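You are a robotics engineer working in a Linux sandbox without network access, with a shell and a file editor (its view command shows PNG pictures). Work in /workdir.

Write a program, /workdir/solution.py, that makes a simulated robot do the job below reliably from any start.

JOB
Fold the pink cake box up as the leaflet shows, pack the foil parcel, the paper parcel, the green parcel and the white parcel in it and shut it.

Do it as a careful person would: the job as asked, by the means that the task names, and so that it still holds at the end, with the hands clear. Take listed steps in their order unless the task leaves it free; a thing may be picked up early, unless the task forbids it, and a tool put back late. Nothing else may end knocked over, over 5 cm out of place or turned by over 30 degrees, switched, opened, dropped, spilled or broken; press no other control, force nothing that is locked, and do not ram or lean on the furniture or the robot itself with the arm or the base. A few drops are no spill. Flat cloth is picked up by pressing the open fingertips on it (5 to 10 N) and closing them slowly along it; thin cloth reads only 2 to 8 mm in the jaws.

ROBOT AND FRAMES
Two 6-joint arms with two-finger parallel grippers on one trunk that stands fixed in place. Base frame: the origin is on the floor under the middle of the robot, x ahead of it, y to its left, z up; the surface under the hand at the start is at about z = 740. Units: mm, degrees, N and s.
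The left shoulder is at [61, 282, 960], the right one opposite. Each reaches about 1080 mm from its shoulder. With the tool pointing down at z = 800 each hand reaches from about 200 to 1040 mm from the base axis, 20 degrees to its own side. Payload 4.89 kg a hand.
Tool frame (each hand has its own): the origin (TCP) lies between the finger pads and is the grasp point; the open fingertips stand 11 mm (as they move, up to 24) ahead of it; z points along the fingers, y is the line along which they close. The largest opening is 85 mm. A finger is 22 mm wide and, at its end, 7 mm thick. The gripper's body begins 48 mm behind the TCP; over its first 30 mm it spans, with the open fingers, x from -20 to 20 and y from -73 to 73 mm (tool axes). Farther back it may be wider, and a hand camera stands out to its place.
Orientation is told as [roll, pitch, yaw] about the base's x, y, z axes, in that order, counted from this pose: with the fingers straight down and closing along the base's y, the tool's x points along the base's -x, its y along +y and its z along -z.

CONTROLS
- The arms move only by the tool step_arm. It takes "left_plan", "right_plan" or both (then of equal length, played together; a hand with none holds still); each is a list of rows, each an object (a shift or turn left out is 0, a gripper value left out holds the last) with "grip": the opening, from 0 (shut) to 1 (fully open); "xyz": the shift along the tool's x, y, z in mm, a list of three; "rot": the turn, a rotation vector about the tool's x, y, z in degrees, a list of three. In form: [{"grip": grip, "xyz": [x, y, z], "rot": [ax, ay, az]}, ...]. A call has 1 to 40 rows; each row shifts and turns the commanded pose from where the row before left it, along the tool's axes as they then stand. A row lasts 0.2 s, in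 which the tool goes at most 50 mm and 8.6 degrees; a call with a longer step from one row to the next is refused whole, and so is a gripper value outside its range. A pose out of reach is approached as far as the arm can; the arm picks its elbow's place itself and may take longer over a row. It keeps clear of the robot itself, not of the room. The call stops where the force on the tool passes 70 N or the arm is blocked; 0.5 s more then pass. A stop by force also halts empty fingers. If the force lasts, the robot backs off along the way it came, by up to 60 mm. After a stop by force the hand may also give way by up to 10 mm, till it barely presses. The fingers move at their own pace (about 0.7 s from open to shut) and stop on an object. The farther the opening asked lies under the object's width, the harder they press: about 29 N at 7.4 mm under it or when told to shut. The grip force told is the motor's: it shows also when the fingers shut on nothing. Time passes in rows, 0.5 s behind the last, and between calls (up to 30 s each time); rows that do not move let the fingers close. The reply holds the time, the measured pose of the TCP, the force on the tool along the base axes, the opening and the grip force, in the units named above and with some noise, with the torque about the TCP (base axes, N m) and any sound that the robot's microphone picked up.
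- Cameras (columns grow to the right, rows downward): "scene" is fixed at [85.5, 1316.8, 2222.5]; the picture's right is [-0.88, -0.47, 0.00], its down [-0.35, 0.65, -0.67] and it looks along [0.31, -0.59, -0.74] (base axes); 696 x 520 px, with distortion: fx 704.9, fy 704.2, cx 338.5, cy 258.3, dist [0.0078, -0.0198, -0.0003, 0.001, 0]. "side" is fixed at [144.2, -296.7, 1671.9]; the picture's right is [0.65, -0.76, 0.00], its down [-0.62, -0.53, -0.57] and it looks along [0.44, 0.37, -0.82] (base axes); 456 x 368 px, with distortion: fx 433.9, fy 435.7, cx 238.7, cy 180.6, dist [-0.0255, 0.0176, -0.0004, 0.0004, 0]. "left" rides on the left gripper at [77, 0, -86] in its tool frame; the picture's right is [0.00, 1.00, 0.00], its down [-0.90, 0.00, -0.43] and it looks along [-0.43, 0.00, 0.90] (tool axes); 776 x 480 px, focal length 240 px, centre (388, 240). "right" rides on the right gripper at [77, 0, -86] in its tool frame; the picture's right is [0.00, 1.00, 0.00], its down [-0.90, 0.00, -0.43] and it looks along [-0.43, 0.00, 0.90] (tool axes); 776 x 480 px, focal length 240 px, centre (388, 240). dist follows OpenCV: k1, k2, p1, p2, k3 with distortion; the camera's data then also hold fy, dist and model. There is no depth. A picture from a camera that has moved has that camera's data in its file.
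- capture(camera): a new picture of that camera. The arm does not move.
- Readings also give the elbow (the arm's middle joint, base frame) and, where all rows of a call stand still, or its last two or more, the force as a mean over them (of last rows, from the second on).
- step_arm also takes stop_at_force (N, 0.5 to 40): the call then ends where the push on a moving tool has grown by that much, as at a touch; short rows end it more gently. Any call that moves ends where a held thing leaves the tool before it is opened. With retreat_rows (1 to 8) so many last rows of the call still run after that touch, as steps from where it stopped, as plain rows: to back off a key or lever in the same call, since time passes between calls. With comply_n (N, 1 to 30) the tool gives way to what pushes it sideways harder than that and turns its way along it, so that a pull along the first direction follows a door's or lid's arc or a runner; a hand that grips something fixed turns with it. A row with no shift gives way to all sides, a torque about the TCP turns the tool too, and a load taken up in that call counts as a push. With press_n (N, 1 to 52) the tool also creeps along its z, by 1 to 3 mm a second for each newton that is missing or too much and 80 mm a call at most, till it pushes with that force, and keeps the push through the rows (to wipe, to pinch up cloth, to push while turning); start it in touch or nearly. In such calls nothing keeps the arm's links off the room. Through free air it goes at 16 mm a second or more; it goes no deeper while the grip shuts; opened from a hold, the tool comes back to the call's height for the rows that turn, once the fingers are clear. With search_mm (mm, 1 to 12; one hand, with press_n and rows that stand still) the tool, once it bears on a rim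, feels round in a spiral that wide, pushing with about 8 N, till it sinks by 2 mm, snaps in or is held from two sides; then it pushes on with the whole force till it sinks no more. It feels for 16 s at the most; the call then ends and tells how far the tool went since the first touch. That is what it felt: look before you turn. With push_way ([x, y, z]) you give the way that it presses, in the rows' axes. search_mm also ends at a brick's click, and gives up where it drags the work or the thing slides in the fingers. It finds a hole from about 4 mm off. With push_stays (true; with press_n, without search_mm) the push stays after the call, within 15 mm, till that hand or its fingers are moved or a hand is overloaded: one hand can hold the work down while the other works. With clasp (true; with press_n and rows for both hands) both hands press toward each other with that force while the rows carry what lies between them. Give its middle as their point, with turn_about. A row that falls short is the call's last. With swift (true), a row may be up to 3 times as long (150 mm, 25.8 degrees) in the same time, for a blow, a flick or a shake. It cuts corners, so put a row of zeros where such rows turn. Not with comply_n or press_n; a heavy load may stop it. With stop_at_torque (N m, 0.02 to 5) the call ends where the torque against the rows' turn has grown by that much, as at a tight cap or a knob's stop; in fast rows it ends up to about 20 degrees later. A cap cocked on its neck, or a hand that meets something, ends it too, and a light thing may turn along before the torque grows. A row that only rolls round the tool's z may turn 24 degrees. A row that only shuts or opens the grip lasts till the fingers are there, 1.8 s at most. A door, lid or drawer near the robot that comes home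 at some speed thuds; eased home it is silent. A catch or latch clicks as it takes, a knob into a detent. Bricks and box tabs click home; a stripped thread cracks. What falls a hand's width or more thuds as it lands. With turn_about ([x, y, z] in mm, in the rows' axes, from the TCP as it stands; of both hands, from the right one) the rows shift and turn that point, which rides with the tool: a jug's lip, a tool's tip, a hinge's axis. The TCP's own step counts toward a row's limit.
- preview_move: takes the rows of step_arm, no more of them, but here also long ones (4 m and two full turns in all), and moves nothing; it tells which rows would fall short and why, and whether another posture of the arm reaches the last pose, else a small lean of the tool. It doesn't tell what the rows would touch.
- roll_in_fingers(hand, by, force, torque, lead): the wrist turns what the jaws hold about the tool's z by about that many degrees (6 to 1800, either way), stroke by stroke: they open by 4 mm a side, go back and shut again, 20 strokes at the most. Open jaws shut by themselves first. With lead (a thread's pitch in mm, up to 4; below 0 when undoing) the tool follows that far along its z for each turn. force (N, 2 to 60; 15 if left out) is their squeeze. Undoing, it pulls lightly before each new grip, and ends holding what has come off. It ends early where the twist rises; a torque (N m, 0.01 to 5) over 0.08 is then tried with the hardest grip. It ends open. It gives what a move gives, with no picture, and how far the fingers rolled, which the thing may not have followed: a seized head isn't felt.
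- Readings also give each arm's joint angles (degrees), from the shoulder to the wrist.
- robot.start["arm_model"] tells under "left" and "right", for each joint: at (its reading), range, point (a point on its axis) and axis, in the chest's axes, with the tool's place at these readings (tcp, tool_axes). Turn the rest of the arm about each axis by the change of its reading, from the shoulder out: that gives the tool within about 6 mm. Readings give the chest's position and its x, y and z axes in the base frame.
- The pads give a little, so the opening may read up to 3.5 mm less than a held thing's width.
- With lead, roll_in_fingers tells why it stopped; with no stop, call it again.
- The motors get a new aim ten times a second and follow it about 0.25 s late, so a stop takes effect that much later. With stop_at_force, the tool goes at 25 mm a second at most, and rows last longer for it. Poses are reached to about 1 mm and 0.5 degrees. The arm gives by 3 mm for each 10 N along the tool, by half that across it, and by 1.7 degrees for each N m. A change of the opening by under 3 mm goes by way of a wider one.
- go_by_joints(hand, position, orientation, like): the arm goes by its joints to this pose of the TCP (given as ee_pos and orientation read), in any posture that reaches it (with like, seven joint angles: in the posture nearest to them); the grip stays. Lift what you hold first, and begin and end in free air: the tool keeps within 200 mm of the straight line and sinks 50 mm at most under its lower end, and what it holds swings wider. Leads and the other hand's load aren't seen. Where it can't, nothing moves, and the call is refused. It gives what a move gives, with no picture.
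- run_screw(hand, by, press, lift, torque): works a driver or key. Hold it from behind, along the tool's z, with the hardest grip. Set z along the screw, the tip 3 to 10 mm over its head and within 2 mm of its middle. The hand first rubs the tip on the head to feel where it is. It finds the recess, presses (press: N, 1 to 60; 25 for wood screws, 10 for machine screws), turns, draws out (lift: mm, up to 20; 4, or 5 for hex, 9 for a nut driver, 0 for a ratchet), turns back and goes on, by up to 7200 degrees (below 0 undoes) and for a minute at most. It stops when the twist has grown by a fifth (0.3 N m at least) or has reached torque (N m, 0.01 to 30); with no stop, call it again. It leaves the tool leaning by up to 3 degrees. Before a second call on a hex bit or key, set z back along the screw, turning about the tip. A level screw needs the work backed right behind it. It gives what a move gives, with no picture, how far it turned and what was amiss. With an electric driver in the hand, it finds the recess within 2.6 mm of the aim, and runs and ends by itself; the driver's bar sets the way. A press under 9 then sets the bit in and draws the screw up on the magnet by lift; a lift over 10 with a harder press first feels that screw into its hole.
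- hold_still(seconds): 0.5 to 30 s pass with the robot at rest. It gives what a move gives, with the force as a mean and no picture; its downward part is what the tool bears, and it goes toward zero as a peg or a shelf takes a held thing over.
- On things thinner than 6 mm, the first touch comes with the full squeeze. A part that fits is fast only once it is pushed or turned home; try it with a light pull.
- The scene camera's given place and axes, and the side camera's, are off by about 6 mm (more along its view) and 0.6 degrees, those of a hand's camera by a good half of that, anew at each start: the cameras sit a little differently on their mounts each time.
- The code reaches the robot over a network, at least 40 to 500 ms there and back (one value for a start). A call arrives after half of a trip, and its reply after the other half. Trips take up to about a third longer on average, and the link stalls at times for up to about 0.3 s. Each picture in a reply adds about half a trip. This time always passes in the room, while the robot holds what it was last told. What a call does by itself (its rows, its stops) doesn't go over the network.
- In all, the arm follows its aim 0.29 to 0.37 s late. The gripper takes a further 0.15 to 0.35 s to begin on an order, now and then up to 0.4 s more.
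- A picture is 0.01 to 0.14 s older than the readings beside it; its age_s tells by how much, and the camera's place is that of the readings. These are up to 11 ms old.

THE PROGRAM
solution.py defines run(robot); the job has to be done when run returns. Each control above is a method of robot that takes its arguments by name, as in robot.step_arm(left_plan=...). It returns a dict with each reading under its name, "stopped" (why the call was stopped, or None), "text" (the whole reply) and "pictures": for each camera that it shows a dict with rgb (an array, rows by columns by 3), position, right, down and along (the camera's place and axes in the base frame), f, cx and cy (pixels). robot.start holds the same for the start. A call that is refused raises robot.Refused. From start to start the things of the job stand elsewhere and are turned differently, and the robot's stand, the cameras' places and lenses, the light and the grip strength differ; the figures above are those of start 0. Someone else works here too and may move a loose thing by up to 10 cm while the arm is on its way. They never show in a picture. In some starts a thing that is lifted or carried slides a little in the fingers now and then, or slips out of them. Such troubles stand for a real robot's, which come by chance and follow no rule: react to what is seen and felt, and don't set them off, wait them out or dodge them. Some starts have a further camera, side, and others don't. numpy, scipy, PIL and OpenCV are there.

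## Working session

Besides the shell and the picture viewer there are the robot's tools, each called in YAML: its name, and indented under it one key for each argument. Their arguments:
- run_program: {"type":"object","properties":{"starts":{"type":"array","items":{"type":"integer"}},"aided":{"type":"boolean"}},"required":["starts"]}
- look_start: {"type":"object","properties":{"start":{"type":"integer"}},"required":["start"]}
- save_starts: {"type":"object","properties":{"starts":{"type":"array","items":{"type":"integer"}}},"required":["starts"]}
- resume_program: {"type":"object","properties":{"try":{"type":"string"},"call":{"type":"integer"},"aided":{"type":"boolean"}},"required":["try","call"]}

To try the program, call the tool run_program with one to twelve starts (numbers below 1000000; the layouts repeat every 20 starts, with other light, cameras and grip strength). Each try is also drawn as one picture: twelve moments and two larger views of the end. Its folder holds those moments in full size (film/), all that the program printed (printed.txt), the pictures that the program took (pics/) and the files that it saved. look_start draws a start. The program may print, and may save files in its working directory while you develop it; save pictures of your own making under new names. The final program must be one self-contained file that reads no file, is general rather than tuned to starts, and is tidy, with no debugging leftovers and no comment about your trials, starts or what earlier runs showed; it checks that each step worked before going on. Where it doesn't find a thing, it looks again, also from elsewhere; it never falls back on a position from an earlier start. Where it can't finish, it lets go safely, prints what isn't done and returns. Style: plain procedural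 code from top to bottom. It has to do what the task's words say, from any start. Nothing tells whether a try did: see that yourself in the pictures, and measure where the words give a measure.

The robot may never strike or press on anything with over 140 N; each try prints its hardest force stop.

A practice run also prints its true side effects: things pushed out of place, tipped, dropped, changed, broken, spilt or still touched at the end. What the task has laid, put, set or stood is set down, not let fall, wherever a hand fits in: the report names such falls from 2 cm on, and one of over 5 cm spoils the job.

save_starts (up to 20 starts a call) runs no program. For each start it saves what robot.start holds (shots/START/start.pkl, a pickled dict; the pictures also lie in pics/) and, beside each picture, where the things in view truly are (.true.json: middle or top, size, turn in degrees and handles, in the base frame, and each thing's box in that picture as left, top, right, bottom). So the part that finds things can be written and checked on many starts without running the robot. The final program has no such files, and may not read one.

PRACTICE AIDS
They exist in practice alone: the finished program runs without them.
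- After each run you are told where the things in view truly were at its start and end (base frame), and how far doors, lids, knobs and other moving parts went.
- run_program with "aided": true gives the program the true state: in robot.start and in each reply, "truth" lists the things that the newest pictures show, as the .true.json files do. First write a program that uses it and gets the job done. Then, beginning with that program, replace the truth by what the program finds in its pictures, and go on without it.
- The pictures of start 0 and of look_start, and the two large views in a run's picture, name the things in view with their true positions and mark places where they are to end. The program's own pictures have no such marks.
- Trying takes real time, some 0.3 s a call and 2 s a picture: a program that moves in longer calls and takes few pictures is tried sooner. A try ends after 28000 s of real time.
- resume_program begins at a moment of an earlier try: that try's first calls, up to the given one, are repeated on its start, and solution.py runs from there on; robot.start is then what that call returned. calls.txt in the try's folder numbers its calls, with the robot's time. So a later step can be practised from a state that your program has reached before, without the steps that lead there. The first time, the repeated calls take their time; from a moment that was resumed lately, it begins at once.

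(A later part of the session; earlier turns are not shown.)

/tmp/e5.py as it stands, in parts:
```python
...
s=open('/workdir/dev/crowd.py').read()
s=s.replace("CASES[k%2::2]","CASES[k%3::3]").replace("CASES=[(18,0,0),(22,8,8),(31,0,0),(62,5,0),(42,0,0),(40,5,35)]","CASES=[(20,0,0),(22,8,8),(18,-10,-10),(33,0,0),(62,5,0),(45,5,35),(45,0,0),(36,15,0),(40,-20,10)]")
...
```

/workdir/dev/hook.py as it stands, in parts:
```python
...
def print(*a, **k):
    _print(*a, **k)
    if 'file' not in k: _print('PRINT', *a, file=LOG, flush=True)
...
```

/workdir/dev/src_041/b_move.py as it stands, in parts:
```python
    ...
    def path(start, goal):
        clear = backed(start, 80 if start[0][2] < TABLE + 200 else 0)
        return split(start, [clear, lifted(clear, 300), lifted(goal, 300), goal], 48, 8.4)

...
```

```bash
cd /workdir && ls runs/061_start174; wc -l runs/061_start174/calls.txt; sed -n 395,600p runs/061_start174/calls.txt | cut -c1-220
```

```text
calls.txt
film
film.png
pics
printed.txt
solution.py
594 runs/061_start174/calls.txt
395 1329.8 s step_arm
396 1330.0 s capture
397 1332.6 s step_arm
398 1335.1 s step_arm
399 1341.7 s step_arm
400 1343.8 s step_arm
401 1346.8 s step_arm
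402 1350.8 s step_arm
403 1351.0 s capture
404 1354.9 s step_arm
405 1355.4 s capture
406 1356.4 s capture
407 1361.2 s step_arm
408 1361.5 s capture
409 1365.3 s step_arm
410 1365.6 s capture
411 1368.1 s step_arm
412 1370.7 s step_arm
413 1377.2 s step_arm
414 1379.4 s step_arm
415 1382.3 s step_arm
416 1386.3 s step_arm
417 1386.6 s capture
418 1390.4 s step_arm
419 1390.7 s capture
420 1391.8 s capture
421 1396.5 s step_arm
422 1397.0 s capture
423 1400.9 s step_arm
424 1401.3 s capture
425 1403.9 s step_arm
426 1406.5 s step_arm
427 1413.0 s step_arm
428 1415.2 s step_arm
429 1418.1 s step_arm
430 1422.1 s step_arm
431 1422.4 s capture
432 1426.2 s step_arm
433 1426.5 s capture
434 1427.6 s capture
435 1430.1 s step_arm
436 1434.7 s step_arm
437 1435.0 s capture
438 1439.7 s step_arm
439 1440.0 s capture
440 1445.2 s step_arm
441 1449.4 s step_arm
442 1449.7 s capture
443 1454.1 s step_arm
444 1454.4 s capture
445 1458.3 s step_arm
446 1458.6 s capture
447 1461.2 s step_arm
448 1463.7 s step_arm
449 1470.2 s step_arm
450 1472.2 s step_arm
451 1475.2 s step_arm
452 1479.1 s step_arm
453 1479.4 s capture
454 1483.3 s step_arm
455 1483.6 s capture
456 1486.2 s step_arm
457 1488.7 s step_arm
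458 1495.3 s step_arm
459 1497.5 s step_arm
460 1500.4 s step_arm
461 1504.4 s step_arm
462 1504.7 s capture
463 1508.6 s step_arm
464 1508.9 s capture
465 1510.0 s capture
466 1514.7 s step_arm
467 1515.0 s capture
468 1518.9 s step_arm
469 1519.2 s capture
470 1521.8 s step_arm
471 1524.3 s step_arm
472 1530.9 s step_arm
473 1532.8 s step_arm
474 1535.8 s step_arm
475 1539.7 s step_arm
476 1540.0 s capture
477 1543.9 s step_arm
478 1544.2 s capture
479 1545.3 s capture
480 1550.0 s step_arm
481 1550.3 s capture
482 1554.3 s step_arm
483 1554.6 s capture
484 1557.2 s step_arm
485 1559.8 s step_arm
486 1566.3 s step_arm
487 1568.5 s step_arm
488 1571.4 s step_arm
489 1573.1 s step_arm
490 1577.7 s step_arm
491 1578.0 s capture
492 1582.7 s step_arm
493 1583.0 s capture
494 1588.2 s step_arm
495 1592.4 s step_arm
496 1592.7 s capture
497 1597.0 s step_arm
498 1599.3 s step_arm
499 1605.7 s step_arm
500 1608.0 s step_arm
501 1609.7 s step_arm
502 1613.5 s step_arm
503 1613.8 s capture
504 1618.6 s step_arm
505 1618.9 s capture
506 1623.9 s step_arm
507 1628.1 s step_arm
508 1628.4 s capture
509 1632.8 s step_arm
510 1633.2 s capture
511 1636.9 s step_arm
512 1637.2 s capture
513 1639.6 s step_arm
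514 1641.9 s step_arm
515 1647.7 s step_arm
516 1650.0 s step_arm
517 1653.0 s step_arm
518 1657.0 s step_arm
519 1657.3 s capture
520 1661.0 s step_arm
521 1661.2 s capture
522 1663.7 s step_arm
523 1665.8 s step_arm
524 1670.2 s step_arm
525 1672.5 s step_arm
526 1675.5 s step_arm
527 1679.5 s step_arm
528 1679.8 s capture
529 1683.4 s step_arm
530 1683.8 s capture
531 1686.5 s step_arm
532 1686.8 s capture
533 1687.8 s capture
534 1690.9 s step_arm
535 1693.6 s step_arm
536 1697.6 s step_arm
537 1699.7 s step_arm
538 1702.3 s step_arm
539 1705.0 s step_arm
540 1706.9 s step_arm
541 1710.8 s step_arm
542 1711.1 s capture
543 1714.7 s step_arm
544 1715.0 s capture
545 1717.4 s step_arm
546 1719.8 s step_arm
547 1725.6 s step_arm
548 1727.7 s step_arm
549 1730.7 s step_arm
550 1734.5 s step_arm
551 1734.7 s capture
552 1738.2 s step_arm
553 1738.5 s capture
554 1741.2 s step_arm
555 1741.5 s capture
556 1742.5 s capture
557 1745.6 s step_arm
558 1748.4 s step_arm
559 1752.3 s step_arm
560 1754.5 s step_arm
561 1757.0 s step_arm
562 1759.5 s step_arm
563 1761.4 s step_arm
564 1765.4 s step_arm
565 1765.7 s capture
566 1769.1 s step_arm
567 1769.4 s capture
568 1771.9 s step_arm
569 1774.4 s step_arm
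570 1776.6 s step_arm
571 1776.9 s capture
572 1779.2 s step_arm
573 1782.2 s step_arm
574 1783.9 s step_arm
575 1788.5 s step_arm
576 1788.8 s capture
577 1793.5 s step_arm
578 1793.8 s capture
579 1799.0 s step_arm
580 1803.3 s step_arm
581 1803.6 s capture
582 1807.9 s step_arm
583 1810.3 s step_arm
584 1816.5 s step_arm
585 1819.1 s step_arm
586 1821.0 s step_arm
587 1824.8 s step_arm
588 1825.1 s capture
589 1829.8 s step_arm
590 1830.1 s capture
591 1835.1 s step_arm
592 1839.2 s step_arm
593 1839.5 s capture
594 1843.4 s step_arm
```

```bash
cd /workdir && cat dev/hook.py; cat dev/crowd.py; cat src/e_look.py src/d_room.py; ls runs/061_start174/pics/*.png | tail -75 | xargs -n1 basename | tr '\n' ' '
```

```text
# ======================= development hooks (not part of the final program)
import json, pickle, base64, zlib, time, traceback
np.set_printoptions(precision=1, suppress=True, linewidth=200)
LOG = open('log.txt', 'w')
def log(*a): print(*a, file=LOG, flush=True)
D = SimpleNamespace(n=FROM, T={}, shown={}, k=0, pics=[], t0=time.time(), skipping=RESUME is not None, tag='')
NAMES = {'tuck flap': 'flap', 'left lid wing': 'left wing', 'right lid wing': 'right wing'}
def short(n): return ''.join(w[0] for w in n.split()).upper() if n not in ('lid', 'flap') else n.upper()
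def jot(r):
    if 'truth' in r:
        D.now = {NAMES.get(n, n): t for t in r['truth'] for n in [t['name'].replace('pink cake box ', '')]}
        D.T.update(D.now)
PIV = {'front wall': (-66, 0), 'back wall': (66, 0), 'left outer wall': (0, 105.8), 'right outer wall': (0, -105.8)}
def true_place(T):
    P = [(PIV[n], T[n]['pivot'][:2]) for n in PIV if n in T and 'pivot' in T[n]]
    if len(P) < 2:
        b = T.get('pink cake box'); return b and vec(*b['centre'][:2], wrap(b['yaw'] + 90))
    A, B = (np.array([complex(*p[i]) for p in P]) for i in (0, 1))
    z = np.sum((B - B.mean()) * np.conj(A - A.mean())); z /= abs(z); c = B.mean() - z * A.mean()
    return vec(c.real, c.imag, np.degrees(np.angle(z)))
def changes():
    out = []
    for n, t in sorted(D.T.items()):
        if 'now' in t and abs(t['now'] - D.shown.get(n, 0)) >= (1.5 if 'top' in n else 3): D.shown[n] = t['now']; out.append(f"{short(n)}={t['now']:.0f}")
        if 'parcel' in n and np.linalg.norm(vec(*t['centre']) - D.shown.get(n, vec(*t['centre']))) > 4 or 'parcel' in n and n not in D.shown:
            D.shown[n] = vec(*t['centre']); out.append(f"{n[0]}{in_frame(S.place, t['centre']).round().astype(int)}{wrap(t['yaw'] - S.place[2], 180):.0f}")
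    b = D.T.get('pink cake box')
    if b:
        p = vec(*b['centre'], wrap(b['yaw'] + 90))
        if np.abs(p - D.shown.get('box', 0)).max() >= 2: D.shown['box'] = p; out.append(f"box{p.round().astype(int)}")
    return ' '.join(out)
class Spy:
    def __init__(s, robot): s.r = robot; s.Refused = robot.Refused; s.start = robot.start
    def step_arm(s, **kw):
        r = s.r.step_arm(**kw); D.n += 1; jot(r); S.reply = r; h = 'left' if 'left_plan' in kw else 'right'; both = 'left_plan' in kw and 'right_plan' in kw
        extra = [l for l in r["text"].split("\n") if not l.startswith(("time", "left_", "right_", "chest", "stops so far")) and "joints allow" not in l]
        extra = ['TOUCH' if 'as much as was asked' in e else 'SLIP' if 'held thing left' in e else e[:170] for e in extra]
        c = changes(); tip = tip_of(h); w = opening_of(h)
        if c or extra or tip[2] < 200 and not both:
            log(D.n, f"{h[0]}{tip.round().astype(int)} F{(vec(*r[h + '_wrist_force']) @ turn(UP, S.place[2])).round().astype(int)}" + (f" w{w}" if 1 < w < 84 else '') + (f" g{r[h + '_grasp_force']:.0f}" if 1 < w < 13 else ''), *extra, c)
        return r
    def hold_still(s, **kw):
        r = s.r.hold_still(**kw); D.n += 1; jot(r); return r
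    def capture(s, **kw):
        r = s.r.capture(**kw); D.n += 1; jot(r); D.pics.append((D.n, kw['camera'], getattr(D, 'now', {}))); return r
def watched(name):
    inner = globals()[name]
    def outer(*a):
        if D.skipping: return
        first = len(D.pics); before = (S.place.copy(), dict(S.folds)); t = time.process_time()
        try:
            return inner(*a)
        finally:
            T = {k: v for _, _, now in D.pics[first:] for k, v in now.items()}; tp = true_place(T)
            txt = ''
            if tp is not None:
                txt = f"err{S.place - tp} " + ' '.join(f"{short(n)}={S.folds[n]:.0f}/{T[n]['now']:.0f}" for n in S.folds if n in T and 'now' in T[n] and (abs(S.folds[n] - T[n]['now']) > 4 or (a and n in a[0])))
            log(D.n, f"== {name} {S.place} {txt} share{getattr(D, 'share', 0):.2f} cpu{time.process_time() - t:.1f}", changes())
            with open('looks.pkl', 'ab') as f: pickle.dump(dict(name=name, args=a, pics=[p[:2] for p in D.pics[first:]], T=T, place=tp, before=before, mount=S.mount, after=(S.place.copy(), dict(S.folds))), f)
            if USE_TRUTH and tp is not None and name == 'look':
                S.place = tp; S.folds.update({n: D.T[n]['now'] for n in S.folds if n in D.T and 'now' in D.T[n] and (n in T or a and n in a[0])})
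    globals()[name] = outer
watched('survey'); watched('look')
_fit = fit_outline
def fit_outline(*a, **k):
    r = _fit(*a, **k); D.share = r[3]; return r
_find = find_parcels
def find_parcels(view, middle, span, close=False):
    P = _find(view, middle, span, close); T = D.pics[-1][2]
    log(D.n, '   parcels', *[f"{k}:" + (f"{p.place[:2] - T[k + ' parcel']['centre'][:2]}{wrap(p.place[2] - T[k + ' parcel']['yaw'], 180):.0f}" if k + ' parcel' in T else f"at{p.place}") + f" c{p.merit:.2f}" + ' EDGE' * int(p.size[1] < 30) + ' TOP' * int(p.size[2] > 10) for p in P for k in [p.name]])
    with open('looks.pkl', 'ab') as f: pickle.dump(dict(name='parcels', args=(middle, span), pics=[D.pics[-1][:2]], T=T, mount=S.mount), f)
    return P
_insist = insist
def insist(what, is_done, act, check):
    D.k += 1
    if D.skipping and D.k < RESUME[0]: return
    D.skipping = False
    if STOP is not None and D.k >= STOP: raise SystemExit
    state = {k: v for k, v in vars(S).items() if k not in ('robot', 'views')}; state['reply'] = {k: v for k, v in S.reply.items() if k not in ('pictures', 'truth', 'arm_model')}
    with open('states.pkl', 'ab') as f: pickle.dump((D.k, D.n, what, state, D.T), f)
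    off = [f"{np.linalg.norm(measured(h)[0] - S.aim[h][0]):.0f}mm{np.degrees(Rotation.from_matrix(measured(h)[1].T @ S.aim[h][1]).magnitude()):.1f}" for h in ('left', 'right')]
    log(f"#{D.k} call {D.n} t{time.time() - D.t0:.0f} s{S.reply['time']:.0f} {what}", *off)
    def acting(): log('  act'); act()
    _insist(what, is_done, acting, check)
_print = print
def print(*a, **k):
    _print(*a, **k)
    if 'file' not in k: _print('PRINT', *a, file=LOG, flush=True)
_run = run
def run(robot):
    global measured, survey
    spy = Spy(robot); jot(robot.start); log('BEGIN', time.strftime('%H:%M:%S'))
    if RESUME:
        state, D.T = pickle.loads(zlib.decompress(base64.b64decode(RESUME[1]))); spy.start = state['reply']
        def survey(): vars(S).update(state)
    try: _run(spy)
    except SystemExit: log('STOPPED')
    except Exception: log(traceback.format_exc()); raise
    log(f"end t{time.time() - D.t0:.0f}", ' '.join(f"{short(n)}={t['now']:.0f}" for n, t in sorted(D.T.items()) if 'now' in t))

def fold_end_walls():
    S.packed=[]; k=int(abs(S.place[0])+abs(S.place[1]))
    def truth(): 
        snap('right'); T=D.pics[-1][2]; return {n[:-7]:t for n,t in T.items() if 'parcel' in n}
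    def show(tag):
        T=truth(); log(tag, *[f"{n[0]}{in_frame(first.place,t['centre']).round().astype(int)}{wrap(t['yaw']-first.place[2],180):.0f}/{t.get('tilt')}" for n,t in T.items()], 'tray', D.T['serving tray']['centre'])
    for trial,(side,along,yaw) in enumerate(CASES[k%3::3]):
        name='paper'
        home=hover_over(name,[]); T=truth()
        if trial==0: first=home; g0=hover_over('green',[]); home=hover_over(name,[]); way=unit((g0.place-home.place)*(1,1,0)); al=lengthwise(home)
        try:
            if not grasp(home): home=take(name,[])
            there=SimpleNamespace(place=first.place+way*side+al*along+vec(0,0,yaw),size=home.size)
            move('right',[over_parcel(home,70),over_parcel(there,70)],speed=15); grip('right',60); move('right',[over_parcel(there,130,85)])
            show(f'CASE {side} {along} {yaw} dropped')
            p=take(name,[]); log('TAKEN')
            move('right',[over_parcel(p,70),over_parcel(first,70),over_parcel(first,30)],speed=15); lower_to(over_parcel(first,0)); release(p.size[1]+5); show('back')
            p=take('green',[]); move('right',[over_parcel(p,60),over_parcel(g0,60),over_parcel(g0,30)],speed=15); lower_to(over_parcel(g0,0)); release(p.size[1]+5); show('reset')
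        except Trouble as t:
            log('FAILED',t); let_go(); show('left'); break
    raise SystemExit
CASES=[(45,5,35),(45,5,35),(45,5,35),(36,15,0),(42,0,0),(28,0,20),(40,-20,10),(33,0,0),(38,0,15)]


# ---------------------------------------------------------------- looking at the box

def snap(hand):
    return make_view(hand, S.robot.capture(camera=hand)['pictures'][hand])


def view_from(hand, x, y, height, yaw):
    """A picture taken with the hand's camera at this height over a point of the table."""
    axes = tool(yaw)
    travel({hand: (vec(x, y, TABLE + height) - axes @ vec(77, 0, -86), axes, 85)})
    return snap(hand)


def wide_views(offset):
    return [view_from('right', x + offset, y, 490, yaw) for x, y, yaw in ((430, 0, 0), (540, 0, 90), (660, 100, 170))]


def find_box(views, folds):
    guesses = [guess for guess in (search_box(view, folds) for view in views) if guess is not None]
    return max(guesses, key=lambda guess: pink_covered(views, guess, folds), default=None)


def survey():
    """Finds the flat blank, and by it the errors of the camera mounts; then maps the table."""
    for offset in (0, 60, -40):
        views = wide_views(offset)
        place = find_box(views, S.folds)
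        if place is None:
            continue
        x, y, _ = on_table(place, (70, 0, 0))
        views += [view_from('left', x - 110, y, 470, 0), view_from('left', min(x, 560), y + 110, 450, -90)]
        travel({})
        place, _, mount, share = fit_outline(views, place, S.folds, mounts=('left', 'right'))
        if share > 0.55:
            S.place, S.mount = vec(*place[:2], wrap(place[2] - 45) + 45), mount
            S.front, S.room = map_table(views)
            S.cover = find_cover(views)
            return
    raise GiveUp('the flat box was not found')


def measure_box(views, place, folds, creases):
    """Tries every angle for the creases in doubt, then fits the whole outline."""
    def merit(name, angle):
        return pink_covered(views, place, {**folds, name: angle}) - abs(angle - expected[name])

    expected = dict(folds)
    loose = [name for name in ('front wall', 'back wall', 'lid', 'flap', 'left outer wall', 'right outer wall') if folds[name]]
    for _ in range(2):
        place, folds, _, _ = fit_outline(views, place, folds, loose)
        for name in creases:
            folds[name] = max([folds[name], *range(-60 if name == 'lid' else -30 if 'ear' in name else 0, 121, 6)], key=lambda angle: merit(name, angle))
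    place, folds, _, share = fit_outline(views, place, folds, sorted({*loose, *creases}))
    return place, folds, share


def look(creases=()):
    """Finds the box anew, first where it should be, and measures the creases named. It may also be as it was seen last."""
    def best_fit(places):
        fits = [measure_box(views, place, folds, creases) for place, folds in zip(places, shapes) if place is not None]
        merits = [pink_covered(views, place, folds) * (0.97 if k else 1) for k, (place, folds, _) in enumerate(fits)]
        return fits[np.argmax(merits)] if fits else (None, None, 0)

    x, y, _ = on_table(S.place, (30, 0, 0))
    views = [view_from('left', x - 30, y, 400, 0), view_from('right', x, y - 190, 370, 90)]
    shapes = [S.folds] + [S.seen_folds] * (S.seen_folds != S.folds)
    place, folds, share = best_fit([S.place] * 2)
    for offset in (0, 60):
        if share < 0.6:
            views += wide_views(offset)
            place, folds, share = best_fit([find_box(views, folds) for folds in shapes])
    if share < 0.5:
        raise GiveUp('the box was not found again')
    S.place, S.folds, S.seen_folds = vec(*place[:2], wrap(place[2] - 45) + 45), folds, dict(folds)
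    travel({})


# ---------------------------------------------------------------- room on the table

CELL = 4
CELLS = np.stack(np.meshgrid(np.arange(160, 1040, CELL), np.arange(-400, 800, CELL), TABLE, indexing='ij'), axis=-1)[:, :, 0]


def map_table(views):
    """The table's front edge as a line, and for each cell how far off the nearest other thing stands."""
    marked, seen = np.zeros((2, *CELLS.shape[:2]))
    for view in views:
        shade = np.log(cv2.GaussianBlur(view.rgb, (0, 0), 1))
        slope = np.hypot(*np.gradient(shade, axis=(0, 1))).max(axis=2)
        unseen = view.hidden | cv2.dilate(draw_box(view, S.place, S.folds) & view.pink, np.ones((9, 9), np.uint8))
        pixels = to_pixels(view, CELLS.reshape(-1, 3))
        shown = sample(unseen, pixels, 1).reshape(seen.shape) < 0.1
        rough = shown & (sample(slope, pixels).reshape(seen.shape) > 0.03)
        marked += shown * cv2.dilate(rough.astype(np.uint8), np.ones((3, 3), np.uint8))
        seen += shown
    blocked = marked > 0.7 * seen

    # The front edge is a long thin line, beyond the robot's own stand and with bare table behind it.
    x, y = CELLS[..., 0], CELLS[..., 1]
    ledge = marked - np.roll(marked, -5, axis=0)
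    lines = [(slant, x0) for slant in np.arange(-0.12, 0.13, 0.01) for x0 in range(198, 430, CELL)]
    front = max(lines, key=lambda line: np.sum(ledge[abs(x - np.polyval(line, y)) < CELL]))
    blocked &= x > np.polyval(front, y) + 16
    _, blobs, stats, _ = cv2.connectedComponentsWithStats(blocked.astype(np.uint8))
    blocked &= stats[blobs, cv2.CC_STAT_AREA] > 40
    return front, CELL * cv2.distanceTransform((~blocked).astype(np.uint8), cv2.DIST_L2, 5)


def find_cover(views):
    """Where something lies on the flat blank, or None."""
    points = on_table(S.place, np.vstack([0.85 * rim + 0.15 * rim.mean(axis=0) for rim in RIMS.values()]))
    bare = np.any([sample(view.votes, to_pixels(view, points)) > 0 for view in views], axis=0)
    return points[~bare].mean(axis=0) if np.sum(~bare) > 3 else None


def crowding(place, points):
    """How hard these points of the box frame come up against other things."""
    cells = (on_table(place, points) - CELLS[0, 0])[:, :2] / CELL
    return np.sum(np.maximum(0, 14 - sample(S.room, cells[:, ::-1])) ** 2) / 10


def footprint(*hand_spots):
    rim = np.vstack(list(folded(S.folds, RIMS).values()))
    return np.vstack([rim[rim[:, 2] < 45]] + [[(u + du, v + dv, 0) for du in range(-20, 21, 5) for dv in (-10, 0)] for u, v in hand_spots])


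def free_place(wish, points):
    """The place nearest to the wished one where these points of the box frame have room."""
    wish = vec(max(wish[0], np.polyval(S.front, wish[1]) + 95), *wish[1:])
    offsets = [vec(dx, dy, da) for dx in range(-20, 21, 10) for dy in range(-80, 81, 10) for da in range(-10, 11, 5)]
    return wish + min(offsets, key=lambda d: crowding(wish + d, points) + np.linalg.norm(d * (2, 1, 4)))


def free_route(start, goal):
    """Places from here to there, bowed as far as it takes to get the card past other things."""
    def route(bow):
        def middle(place):
            return np.r_[on_table(place, (70, 0, 0))[:2], place[2]]
        line = [middle(start) + k * (middle(goal) - middle(start)) + bow * min(1, 4 * k, 4 - 4 * k) for k in np.linspace(0, 1, 25)]
        return [np.r_[on_table(place, (-70, 0, 0))[:2], place[2]] for place in line]

    points = footprint()
    bows = [vec(dx, dy, 0) for dx in range(-100, 61, 20) for dy in range(-60, 61, 15)]
    return route(min(bows, key=lambda bow: np.mean([crowding(place, points) for place in route(bow)]) + np.linalg.norm(bow) / 3))
399_right.png 403_right.png 411_left.png 413_right.png 417_right.png 424_left.png 426_right.png 429_right.png 431_right.png 433_right.png 437_right.png 443_left.png 445_right.png 448_right.png 450_right.png 452_right.png 459_right.png 461_right.png 462_right.png 464_right.png 466_right.png 474_right.png 476_right.png 477_right.png 479_right.png 481_right.png 488_right.png 490_right.png 491_right.png 494_left.png 496_right.png 500_right.png 502_right.png 504_right.png 511_right.png 513_right.png 520_right.png 522_right.png 523_right.png 525_right.png 527_right.png 535_right.png 537_right.png 538_right.png 540_right.png 542_right.png 550_left.png 552_right.png 555_right.png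 563_left.png 565_right.png 568_right.png 570_right.png 572_right.png 579_right.png 581_right.png 588_right.png 590_right.png 592_right.png 593_right.png 603_right.png 605_right.png 612_right.png 614_right.png 616_right.png 617_right.png 626_right.png 628_right.png 632_right.png 638_left.png 640_right.png 643_right.png 650_left.png 652_right.png 655_right.png 
```

```bash
cd /workdir && cat src/f_fold.py
```

```text
# ---------------------------------------------------------------- leaflet step 2: front and back wall

def pry(hand, hinge, outward, length, axes, top=46):
    """Lifts a panel by the friction of a shut finger that presses on its edge."""
    def swing(first, last):
        def rim(angle):
            return length * (outward * cos(angle) + UP * sin(angle))
        start = tip_of(hand)
        press(hand, -outward, 14, [pose(start + rim(angle) - rim(first), axes) for angle in np.arange(last, first, -1.4)[::-1]])
        return tip_of(hand) - start

    outward = vec(*outward, 0)
    edge = vec(*hinge, 0) + outward * (length + 11)
    reach(hand, pose(edge + outward * 8 + UP * 35, axes, 0), 85)
    if move(hand, [pose(edge + outward * 8 + UP * 6, axes)], speed=5, stop_at_force=5):
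        raise Trouble('the finger came down on something')
    if not move(hand, [pose(edge + outward * 7 - UP * 4, axes)], speed=0.7, stop_at_force=2):
        raise Trouble('the table was not felt')
    if not move(hand, [pose(edge - outward * 10 + UP * (tip_of(hand)[2] - 0.4), axes)], speed=0.6, stop_at_force=4):
        return
    press(hand, -outward, 14)
    # The slant of the first stroke tells how far up the panel stood already.
    chord = swing(0, 22)
    angle = max(22, np.degrees(np.arctan2(-chord @ outward, chord[2])) + 7)
    if angle < top - 5:
        chord += swing(angle, top)
    if -chord @ outward > 0.75 * length:
        raise Trouble('the finger lost the edge')


def overhang(least=0):
    """How far the spot from which the front wall is pried lies beyond the table's safe part, or short of a least x."""
    x, y, _ = on_table(S.place, (-148, -55, 0))
    return max(np.polyval(S.front, y) + 12, least) - x


def pin_tray():
    """A shut finger holds the parcels' tray down, beside the parcels and away from the blank."""
    parcels = find_parcels(view_from('right', *S.cover[:2], 400, 0), S.cover, 220)
    if not parcels:
        raise Trouble('the tray was not found')
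    middle = in_frame(S.place, np.mean([(*parcel.place[:2], 0) for parcel in parcels], axis=0))
    yaw = parcels[0].place[2] - S.place[2]
    spot = max((middle[:2] + way * vec(cos(yaw), sin(yaw)) for way in (-63, 63)), key=lambda spot: np.linalg.norm(spot - (150, 0)))
    hold_down('right', spot, tool(wrap(yaw + 90 - 30, 180) + 30), 9)


def slide_blank():
    """Fingertips drag the flat blank out from under the tray, or away from the table's edge."""
    points = footprint()
    shifts = [vec(max(0, overhang(280) + 15) + dx, dy, 0) for dx in range(0, 41, 10) for dy in range(-55, 146, 10)]
    shift = min(shifts, key=lambda d: crowding(S.place + d, points) + np.linalg.norm(d))
    # The fingers slip on the card, the more so with the tray on it.
    shift = 1.35 * shift + unit(shift) * (10 if S.cover is None else 70)
    if S.cover is not None:
        pin_tray()
    hold_down('left', (110, 0), tool(90 - S.place[2], 0, 15), 20, opening=85)
    press('left', -UP, 20, [(S.aim['left'][0] + shift, S.aim['left'][1], None)])


def lift_front_wall():
    def at_edge(angle):
        return pose((-77 - 57 * cos(angle), -55, 1 + 57 * sin(angle)), tool())

    # The right hand comes and goes low, under the left arm.
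    position, axes, _ = pose((-140, -55, 70), tool())
    aside = position + vec(30, -240, 0), axes, 0
    hold_down('left', (45, -55), tool(90, 28, 22) if S.place[2] < 40 else tool(-90, 32, 0), 30)
    move('right', [aside])
    try:
        pry('right', (-66, -55), (-1, 0), 63, tool())
        move('right', [at_edge(angle) for angle in range(55, 111, 5)], speed=5, stop_at_force=40)
        wait(5)
        move('right', [at_edge(angle) for angle in range(100, 69, -10)] + [pose((-110, -55, 75), tool())], speed=5, stop_at_force=40)
    finally:
        move('right', [lifted(S.aim['right'], 90), pose((-130, -55, 78), tool()), aside])
    S.folds['front wall'] = 65


def carry_by_front_wall(goal, crease):
    """Pinches the raised front wall and slides the box to a place; there it may bend the wall over to set its crease."""
    def bent(angle):
        return pose(vec(-66, -40, 1) + 29 * vec(-cos(angle), 0, sin(angle)), turn((0, 1, 0), angle - 90) @ axes)

    axes = tool(90 if S.place[2] < 40 else -90)
    lean = 45 * cos(S.folds['front wall'])
    reach('right', pose((-66 - lean, -40, 30), axes, 85), 110)
    grip('right', 0)
    if not 1 < opening_of('right') < 4:
        raise Trouble('the front wall is not between the fingers')
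    S.place[:2] = on_table(S.place, (-lean, 0, 0))[:2]
    S.folds['front wall'] = 88
    move('right', [pose((-66, -40, 30), axes, place=place) for place in free_route(S.place, goal)], speed=20, spin=6)
    S.place = goal.copy()
    if crease:
        move('right', [bent(angle) for angle in (100, 110, 120, 130, 140, 149)], spin=5)
        wait(20)
        move('right', [bent(angle) for angle in (135, 120, 105, 90)], spin=5)
        S.folds.update({'left front ear': -8, 'right front ear': -8})
    else:
        move('right', [bent(85)])
    grip('right', 42)


def lift_wing():
    """Opens a gap under the right wing, by which the jaws can take it."""
    hold_down('left', (212, -15), tool(0, -10, 15), 30)
    pry('right', (212, -97.5), (0, -1), 57.5, tool(-90))
    move('right', [pose((212, -195, 40), tool(-90))], speed=10)
    S.folds['right wing'] = 25


def lift_lid():
    """Pinches the raised wing, and by it lifts the lid far enough for a finger to get under."""
    def by_wing(angle, opening=None):
        swing = turn((0, -1, 0), angle)
        return pose(vec(66, 0, 1) + swing @ (vec(146, -97.5, 0) + 26 * wing), swing @ axes, opening)

    wing = vec(0, -cos(60), sin(60))
    axes = pointing(-wing - vec(0.18, 0, 0), vec(-1, 0, 0))
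    astride = shifted(by_wing(0), (0, -8, 2), 85)
    reach('right', backed(astride, 45, 85), 150)
    if move('right', [astride], speed=5, stop_at_force=5):
        raise Trouble('the fingers came down on something')
    move('right', [shifted(astride, opening=60)] + [by_wing(0, opening) for opening in (40, 20, 0, 0, 0)])
    if not 1 < opening_of('right') < 4:
        raise Trouble('the wing is not between the fingers')
    move('right', [by_wing(angle) for angle in range(5, 51, 5)], speed=8)
    wait(5)
    move('right', [by_wing(angle) for angle in range(45, 24, -5)] + [by_wing(25, 45)] * 4, speed=8)
    move('right', [backed(S.aim['right'], 60)])
    S.folds.update({'back wall': 20, 'lid': 0, 'right wing': 30})


def fold_back_wall():
    """A finger under the lid swings it up, and then bends the back wall over to set its crease."""
    def behind(angle, radius=52, v=-50, to_u=25, to_v=-15):
        clear = 10 * min(1, angle / 20) * vec(sin(angle), 0, -cos(angle)) + UP * max(0, 9.5 - angle)
        return pose(vec(66 + radius * cos(angle), v, radius * sin(angle)) + clear, tool(-90, to_u, to_v), 0)

    hold_down('left', (-35, 0), tool(0, -15, 20), 25, slide=22)
    if lid_slope() < 12:
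        lift_lid()
    if S.folds['back wall'] < 45:
        move('right', [lifted(S.aim['right'], 200), pose((212, -205, 150), tool(-90, 0, -38), 0), behind(10, 146, -190, 0, -38)])
        if move('right', [behind(5, 146, -140, 0, -45), behind(5, 146, -84, 0, -52)], speed=5, stop_at_force=8):
            raise Trouble('the finger did not get under the lid')
        move('right', [behind(*step) for step in (
            (18, 148, -84, 3, -53), (30, 150, -84, 10, -53), (45, 150, -84, 20, -52), (60, 150, -84, 30, -48),
            (75, 150, -84, 35, -45), (90, 145, -84, 35, -42), (92, 60, -60, 30, -20), (100,))], speed=8)
    else:
        reach('right', pose((135, -215, 60), tool(-90, 25, -40), 0), 150)
        move('right', [pose((125, -60, 30), tool(-90, 35, -20)), behind(80), behind(100)], speed=8)
    move('right', [behind(angle) for angle in (109, 118, 127, 136, 145, 152, 160, 166)], speed=8)
    wait(20)
    move('right', [behind(angle) for angle in range(153, 80, -9)] + [pose((125, -60, 40), tool(-90, 35, -20))], speed=12)
    move('right', [pose((135, -215, 60), tool(-90, 25, -40))])
    S.folds.update({'back wall': 85, 'lid': -31, 'left back ear': -32, 'right back ear': -32})


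# ---------------------------------------------------------------- leaflet step 3: ears

def fold_ear(s, end):
    """A shut finger sweeps the ear of the back (end 1) or front wall (end -1) inward."""
    hand = HAND[s]
    rising, inward, outward = vec(end * cos(82), 0, sin(82)), vec(-end * sin(82), 0, cos(82)), vec(0, s, 0)

    def against(angle, rise=0):
        face = outward * sin(angle) - inward * cos(angle)
        tip = vec(end * 66, s * 103.5, 1 + rise) + rising * 18 + (outward * cos(angle) + inward * sin(angle)) * 46
        axes = tool(-90 * s, end * np.interp(angle, [-40, 0, 40, 90, 150], [12, 8, 0, -18, -28]),
                    s * np.interp(angle, [0, 60, 120, 170], [38, 33, 15, 5]))
        return pose(tip + face * (1 + np.hypot(7 * face[0], 11 * face[1])), axes, 0)

    first = -40 if end > 0 else -20
    beside = shifted(against(first), (end * 18, s * 4, 2), 0)
    reach(hand, shifted(beside, (0, s * 80, 30), 0), 110)
    move(hand, [beside])
    move(hand, [against(angle) for angle in range(first, 71, 10)], speed=12)
    for rise in (0, 4, 8):
        if not move(hand, [against(angle, rise) for angle in range(80, 141, 10)], speed=5, stop_at_force=5):
            break
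        move(hand, [against(55)])
    else:
        raise Trouble('the ear is caught')
    wait(15)
    move(hand, [against(angle) for angle in range(130, 39, -10)], speed=12)
    move(hand, [shifted(S.aim[hand], (0, s * 50, 70))])


def fold_ears(s):
    hold_down(HAND[-s], (0, -s * 205), tool(90 * s, 0, -s * 20), 35, opening=85)
    for end, name in ((-1, f'{HAND[s]} front ear'), (1, f'{HAND[s]} back ear')):
        if S.folds[name] < EAR_IN:
            fold_ear(s, end)
            S.folds[name] = 84


# ---------------------------------------------------------------- leaflet steps 4 and 5: side walls

def hold_floor(s):
    """The far hand pins the floor for work on this side."""
    hold_down(HAND[-s], (-4, -s * (15 if -s in S.locked else 24)), tool(0, 0, -s * 18), 28)


def raise_outer_wall(s):
    """Pries up the side's far end; a leaning finger then runs in under it like a ramp."""
    def under(v, z, lean):
        return pose((-8, s * v, z), tool(-90 * s, 0, s * lean))

    hand = HAND[s]
    hold_floor(s)
    if S.folds[f'{hand} outer wall'] < 15:
        pry(hand, (-8, s * 172), (0, s), 65.5, tool(-90 * s), top=53)
        wait(2)
        move(hand, [under(270, 45, 0)], speed=10)
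    else:
        reach(hand, pose((-8, s * 270, 45), tool(-90 * s), 0), 150)
    move(hand, [under(262, 40, 38), under(255, 9.5, 38)], speed=10)
    if move(hand, [under(215, 10, 38)], speed=5, stop_at_force=8):
        raise Trouble('the finger did not get under the side wall')
    move(hand, [under(*step) for step in (
        (200, 11, 47), (185, 12, 47), (170, 15, 47), (152, 25, 47), (135, 40, 40), (122, 48, 30), (117, 50, 25))], speed=6)
    wait(10)
    move(hand, [under(150, 35, 35), under(215, 40, 40), under(260, 90, 40)], speed=15)
    S.folds.update({f'{hand} outer wall': 55, f'{hand} inner wall': 22})


def roll_inner_wall(s):
    """Open jaws straddle the wall's ridge and close as they turn upright; the other hand presses the tabs home."""
    def astride(angle, out=0, up=0, slack=0):
        lean = (180 - angle) / 2
        opening = 100 * sin(lean) + 7 * cos(lean) - slack
        ridge = vec(0, s * (103.3 + out + slack / 2 * cos(lean)), 64 + up)
        tip = ridge + (50 * cos(lean) - 3.5 * sin(lean)) * vec(0, -s * sin(lean), -cos(lean))
        return pose(tip, tool(0, 0, s * lean), opening, tips(opening))

    def rolled(angle):
        out, slack = np.interp(angle, [100, 130, 170], [6, 4, 0]), np.interp(angle, [100, 160], [5, 0])
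        return astride(angle, play * out, np.interp(angle, [90, 140, 180], [12 * (1 - play), 0, 6]), play * slack)

    hand, other, clicks = HAND[s], HAND[-s], S.clicks
    # An inner wall that has been rolled before no longer draws the outer one upright; the outer finger then has to.
    play = 0.2 if S.folds[f'{hand} wall top'] > 20 else 1
    hold_floor(s)
    reach(hand, astride(90, 160, 50), 160)
    move(hand, [astride(90, 150, 25)])
    move(hand, [astride(90, *step) for step in ((95, 28), (55, 42), (28, 38), (10, 24), (3, 12), (7 * play, 14 - 10 * play, 3 * play))], speed=8)
    move(hand, [rolled(angle) for angle in (100, 110, 120, 130)], speed=3, spin=2.5)
    move(other, [backed(S.aim[other], 130)], speed=25)
    move(hand, [rolled(angle) for angle in (140, 150, 160, 170)], speed=3, spin=2.5)
    move(hand, [pose((0, s * 103.3, 26), tool(0, -38, 0), 12)], speed=5, spin=4)
    grip(hand, 8.5)
    if opening_of(hand) > 16:
        S.folds.update({f'{hand} wall top': 32, f'{hand} inner wall': 75})
        raise Trouble('the inner wall did not come down')
    axes = tool(45 * s, 8, -s * 25)
    move(other, [pose((36, s * 70, 125), axes, 0), pose((36, s * 101, 80), axes)], speed=20)
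    move(other, [pose((36, s * 101, 55), axes)], speed=1, stop_at_force=3)
    # The tabs drop into their slots somewhere between a loose and a firm hold on the wall.
    for force, openings in ((20, (4, 9)), (32, (4, 9, 0, 7.5)), (12, (4,)), (45, (7.5, 0, 9)), (12, (0,)), (52, (8, 0, 7))):
        if S.clicks < clicks + 2:
            press(other, -UP, force, [S.aim[other]] * 6, push_stays=True)
        for opening in openings:
            if S.clicks < clicks + 2:
                grip(hand, opening)
    if S.clicks > clicks or S.folds[f'{hand} outer wall'] > 80:
        S.locked.add(s)
        S.folds.update({f'{hand} {name}': 90 for name in ('outer wall', 'wall top', 'inner wall', 'front ear', 'back ear')})
    else:
        S.folds.update({f'{hand} wall top': 32, f'{hand} inner wall': 75})
    move(other, [pose((36, s * 70, 125), axes), pose((0, -s * 150, 200), axes)])
    grip(hand, 70)
    move(hand, [pose((0, s * 110, 125), tool(0, -20, 0))], speed=15)


def pinch_side_wall(s, lean=-20, spot=(-15, 42)):
    reach(HAND[s], pose((spot[0], s * 103.3, spot[1]), tool(0, lean, 0), 42), 130)
    grip(HAND[s], 0)
    if not 4 < opening_of(HAND[s]) < 10:
        raise Trouble('the side wall is not between the fingers')


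def carry_by_side_wall(s, goal):
    pinch_side_wall(s)
    move(HAND[s], [pose((-15, s * 103.3, 42), tool(0, -20, 0), place=place) for place in free_route(S.place, goal)], speed=15, spin=4)
    S.place = goal.copy()


# ---------------------------------------------------------------- leaflet step 6: wings and tuck flap

def slope(angle):
    """The direction in the u-z plane that rises at this angle from +u."""
    return vec(cos(angle), 0, sin(angle))


def lid_slope():
    return S.folds['back wall'] + S.folds['lid']


def on_lid(angle, distance):
    """A point on the middle line of the lid, when that stands at this slope."""
    return vec(69.5, 0, 65) + slope(angle) * distance


def bend_by_fork(hand, forked, first, top):
    """Nearly shut jaws take a panel and turn it about its crease, far enough for it to stay folded."""
    reach(hand, backed(forked(first), 70, 68), 290)
    move(hand, [shifted(forked(first), opening=68)])
    grip(hand, 4)
    move(hand, [forked(angle) for angle in np.linspace(first, top, 20)], speed=10, spin=4)
    wait(15)
    move(hand, [forked(angle) for angle in np.linspace(top, 0.59 * top, 10)], speed=10, spin=5)
    grip(hand, 26)
    move(hand, [backed(S.aim[hand], 70)])


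def fold_wing(s):
    def forked(angle):
        wing = vec(0, s * cos(angle), 0) + slope(lid + 90) * sin(angle)
        return pose(on_lid(lid, 88) + vec(0, s * 97.5, 0) + wing * 32, pointing(-slope(lid) - wing, wing - slope(lid)))

    lid = max(58, lid_slope())
    pinch_side_wall(-s, -20 if s < 0 else -35)
    bend_by_fork(HAND[s], forked, S.folds[f'{HAND[s]} wing'], 154)
    S.folds[f'{HAND[s]} wing'] = 88


def fold_flap():
    def forked(angle):
        lid = np.interp(angle, [0, 115], [58, 30])
        return pose(on_lid(lid, 129.6) + slope(lid + angle) * 32, pointing(-slope(lid + angle), vec(0, 1, 0)))

    pinch_side_wall(-1, -35)
    bend_by_fork('left', forked, S.folds['flap'], 115)
    S.folds.update({'flap': 64, 'lid': -35})


# ---------------------------------------------------------------- leaflet step 7: the lid

def jaws_at(rear_tip, back, opening):
    """Jaws that open along u: the rear finger's inner edge at a point, the hand's back at a slope."""
    return pose(rear_tip + slope(back + 90) * opening / 2, pointing(-slope(back), vec(0, 1, 0)), opening, tips(opening))


def behind_lid(angle, distance):
    return on_lid(angle, distance) + slope(angle - 90) * 0.8 + vec(1, 0, 0)


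def over_crease(lid, flap, down_flap=38):
    """Jaws astride the flap's crease, the rear finger on the lid and the front one on the flap."""
    rear = behind_lid(lid, 85)
    span = behind_lid(lid, 129.6) + slope(lid + flap) * down_flap + slope(lid + flap - 90) * 0.8 - rear
    return jaws_at(rear, np.degrees(np.arctan2(span[2], span[0])) % 360 - 90, np.linalg.norm(span))


def swing_lid_over():
    """While one hand holds the box, a finger pushes the lid over till the wings have gone in."""
    def pushing(lid):
        back = np.interp(lid, [50, 90, 125, 148], [78, 70, 58, 60])
        rear = behind_lid(lid, np.interp(lid, [70, 125], [112, 85])) if lid > back else behind_lid(lid, 131) - slope(back) * 18
        return jaws_at(rear + slope(back - 90) * 8, back, 0)

    pinch_side_wall(-1, -50, (-28, 52))
    first = min(lid_slope(), 110)
    reach('left', shifted(pushing(first), (25, 0, 0), 0), 290)
    if move('left', [pushing(lid) for lid in (*np.linspace(first, 120, 14), 124, 128, 132)], speed=5, stop_at_force=15):
        raise Trouble('the lid is blocked')
    move('left', [jaws_at(behind_lid(132, 85), 41, opening) for opening in range(5, 81, 5)], speed=8, spin=4)
    move('left', [over_crease(132, 62), over_crease(134, 72)], speed=4, spin=3)
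    back_off('right', 45)
    move('right', [pose((-60, -230, 110), tool(0, -20, -20))])


def shut_lid():
    """Jaws astride the crease curl the flap in behind the front wall; the rear finger then presses the lid down."""
    if lid_slope() < 125:
        swing_lid_over()
    elif lid_slope() < 160:
        reach('left', backed(over_crease(lid_slope(), 55), 30, 80), 250)
    else:
        reach('left', jaws_at(vec(-2, 0, 110), 85, 78), 250)
    # A shut finger behind the back wall keeps the box from sliding away.
    aside, near = pose((110, -170, 70), tool(-90, 15, -35), 0), pose((100, -20, 45), tool(-90, 33, -38))
    reach('right', aside, 150)
    move('right', [near], speed=20)
    move('right', [shifted(near, (-24, 20, -7))], speed=4)
    if lid_slope() < 160:
        for lid, flap, down_flap in ((142, 80, 38), (148, 90, 38), (152, 104, 34), (158, 108, 30), (164, 102, 30)):
            move('left', [over_crease(lid, flap, down_flap)] * 3, speed=3, spin=2)
        for height, back, opening in ((84, 108, 54), (78, 98, 60), (73, 90, 68), (70, 85, 78)):
            move('left', [jaws_at(vec(-11, 0, height), back, opening)] * 3, speed=2, spin=2)
    move('left', [shifted(S.aim['left'], (0, 0, 55 - tip_of('left')[2]))], speed=1, stop_at_force=15)
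    wait(20)
    move('left', [shifted(S.aim['left'], (0, 0, 25))], speed=3)
    move('right', [near, aside], speed=20)
    S.folds.update({'back wall': 90, 'lid': 90, 'flap': 90})
```

```bash
cd /workdir && python3 - <<'E'
import glob,cv2,numpy as np,os
fs=sorted(glob.glob('runs/061_start174/pics/*_right.png'))
fs=[f for f in fs if int(os.path.basename(f)[:3])>=395]
print(len(fs))
ims=[]
for f in fs:
    im=cv2.imread(f); im=cv2.resize(im,(259,160),interpolation=cv2.INTER_AREA); cv2.putText(im,os.path.basename(f)[:3],(3,14),0,0.5,(0,255,255),1); ims.append(im)
while len(ims)%8: ims.append(np.zeros_like(ims[0]))
cv2.imwrite('/tmp/s.png',np.vstack([np.hstack(ims[i:i+8]) for i in range(0,len(ims),8)]))
E
```

```text
69
```

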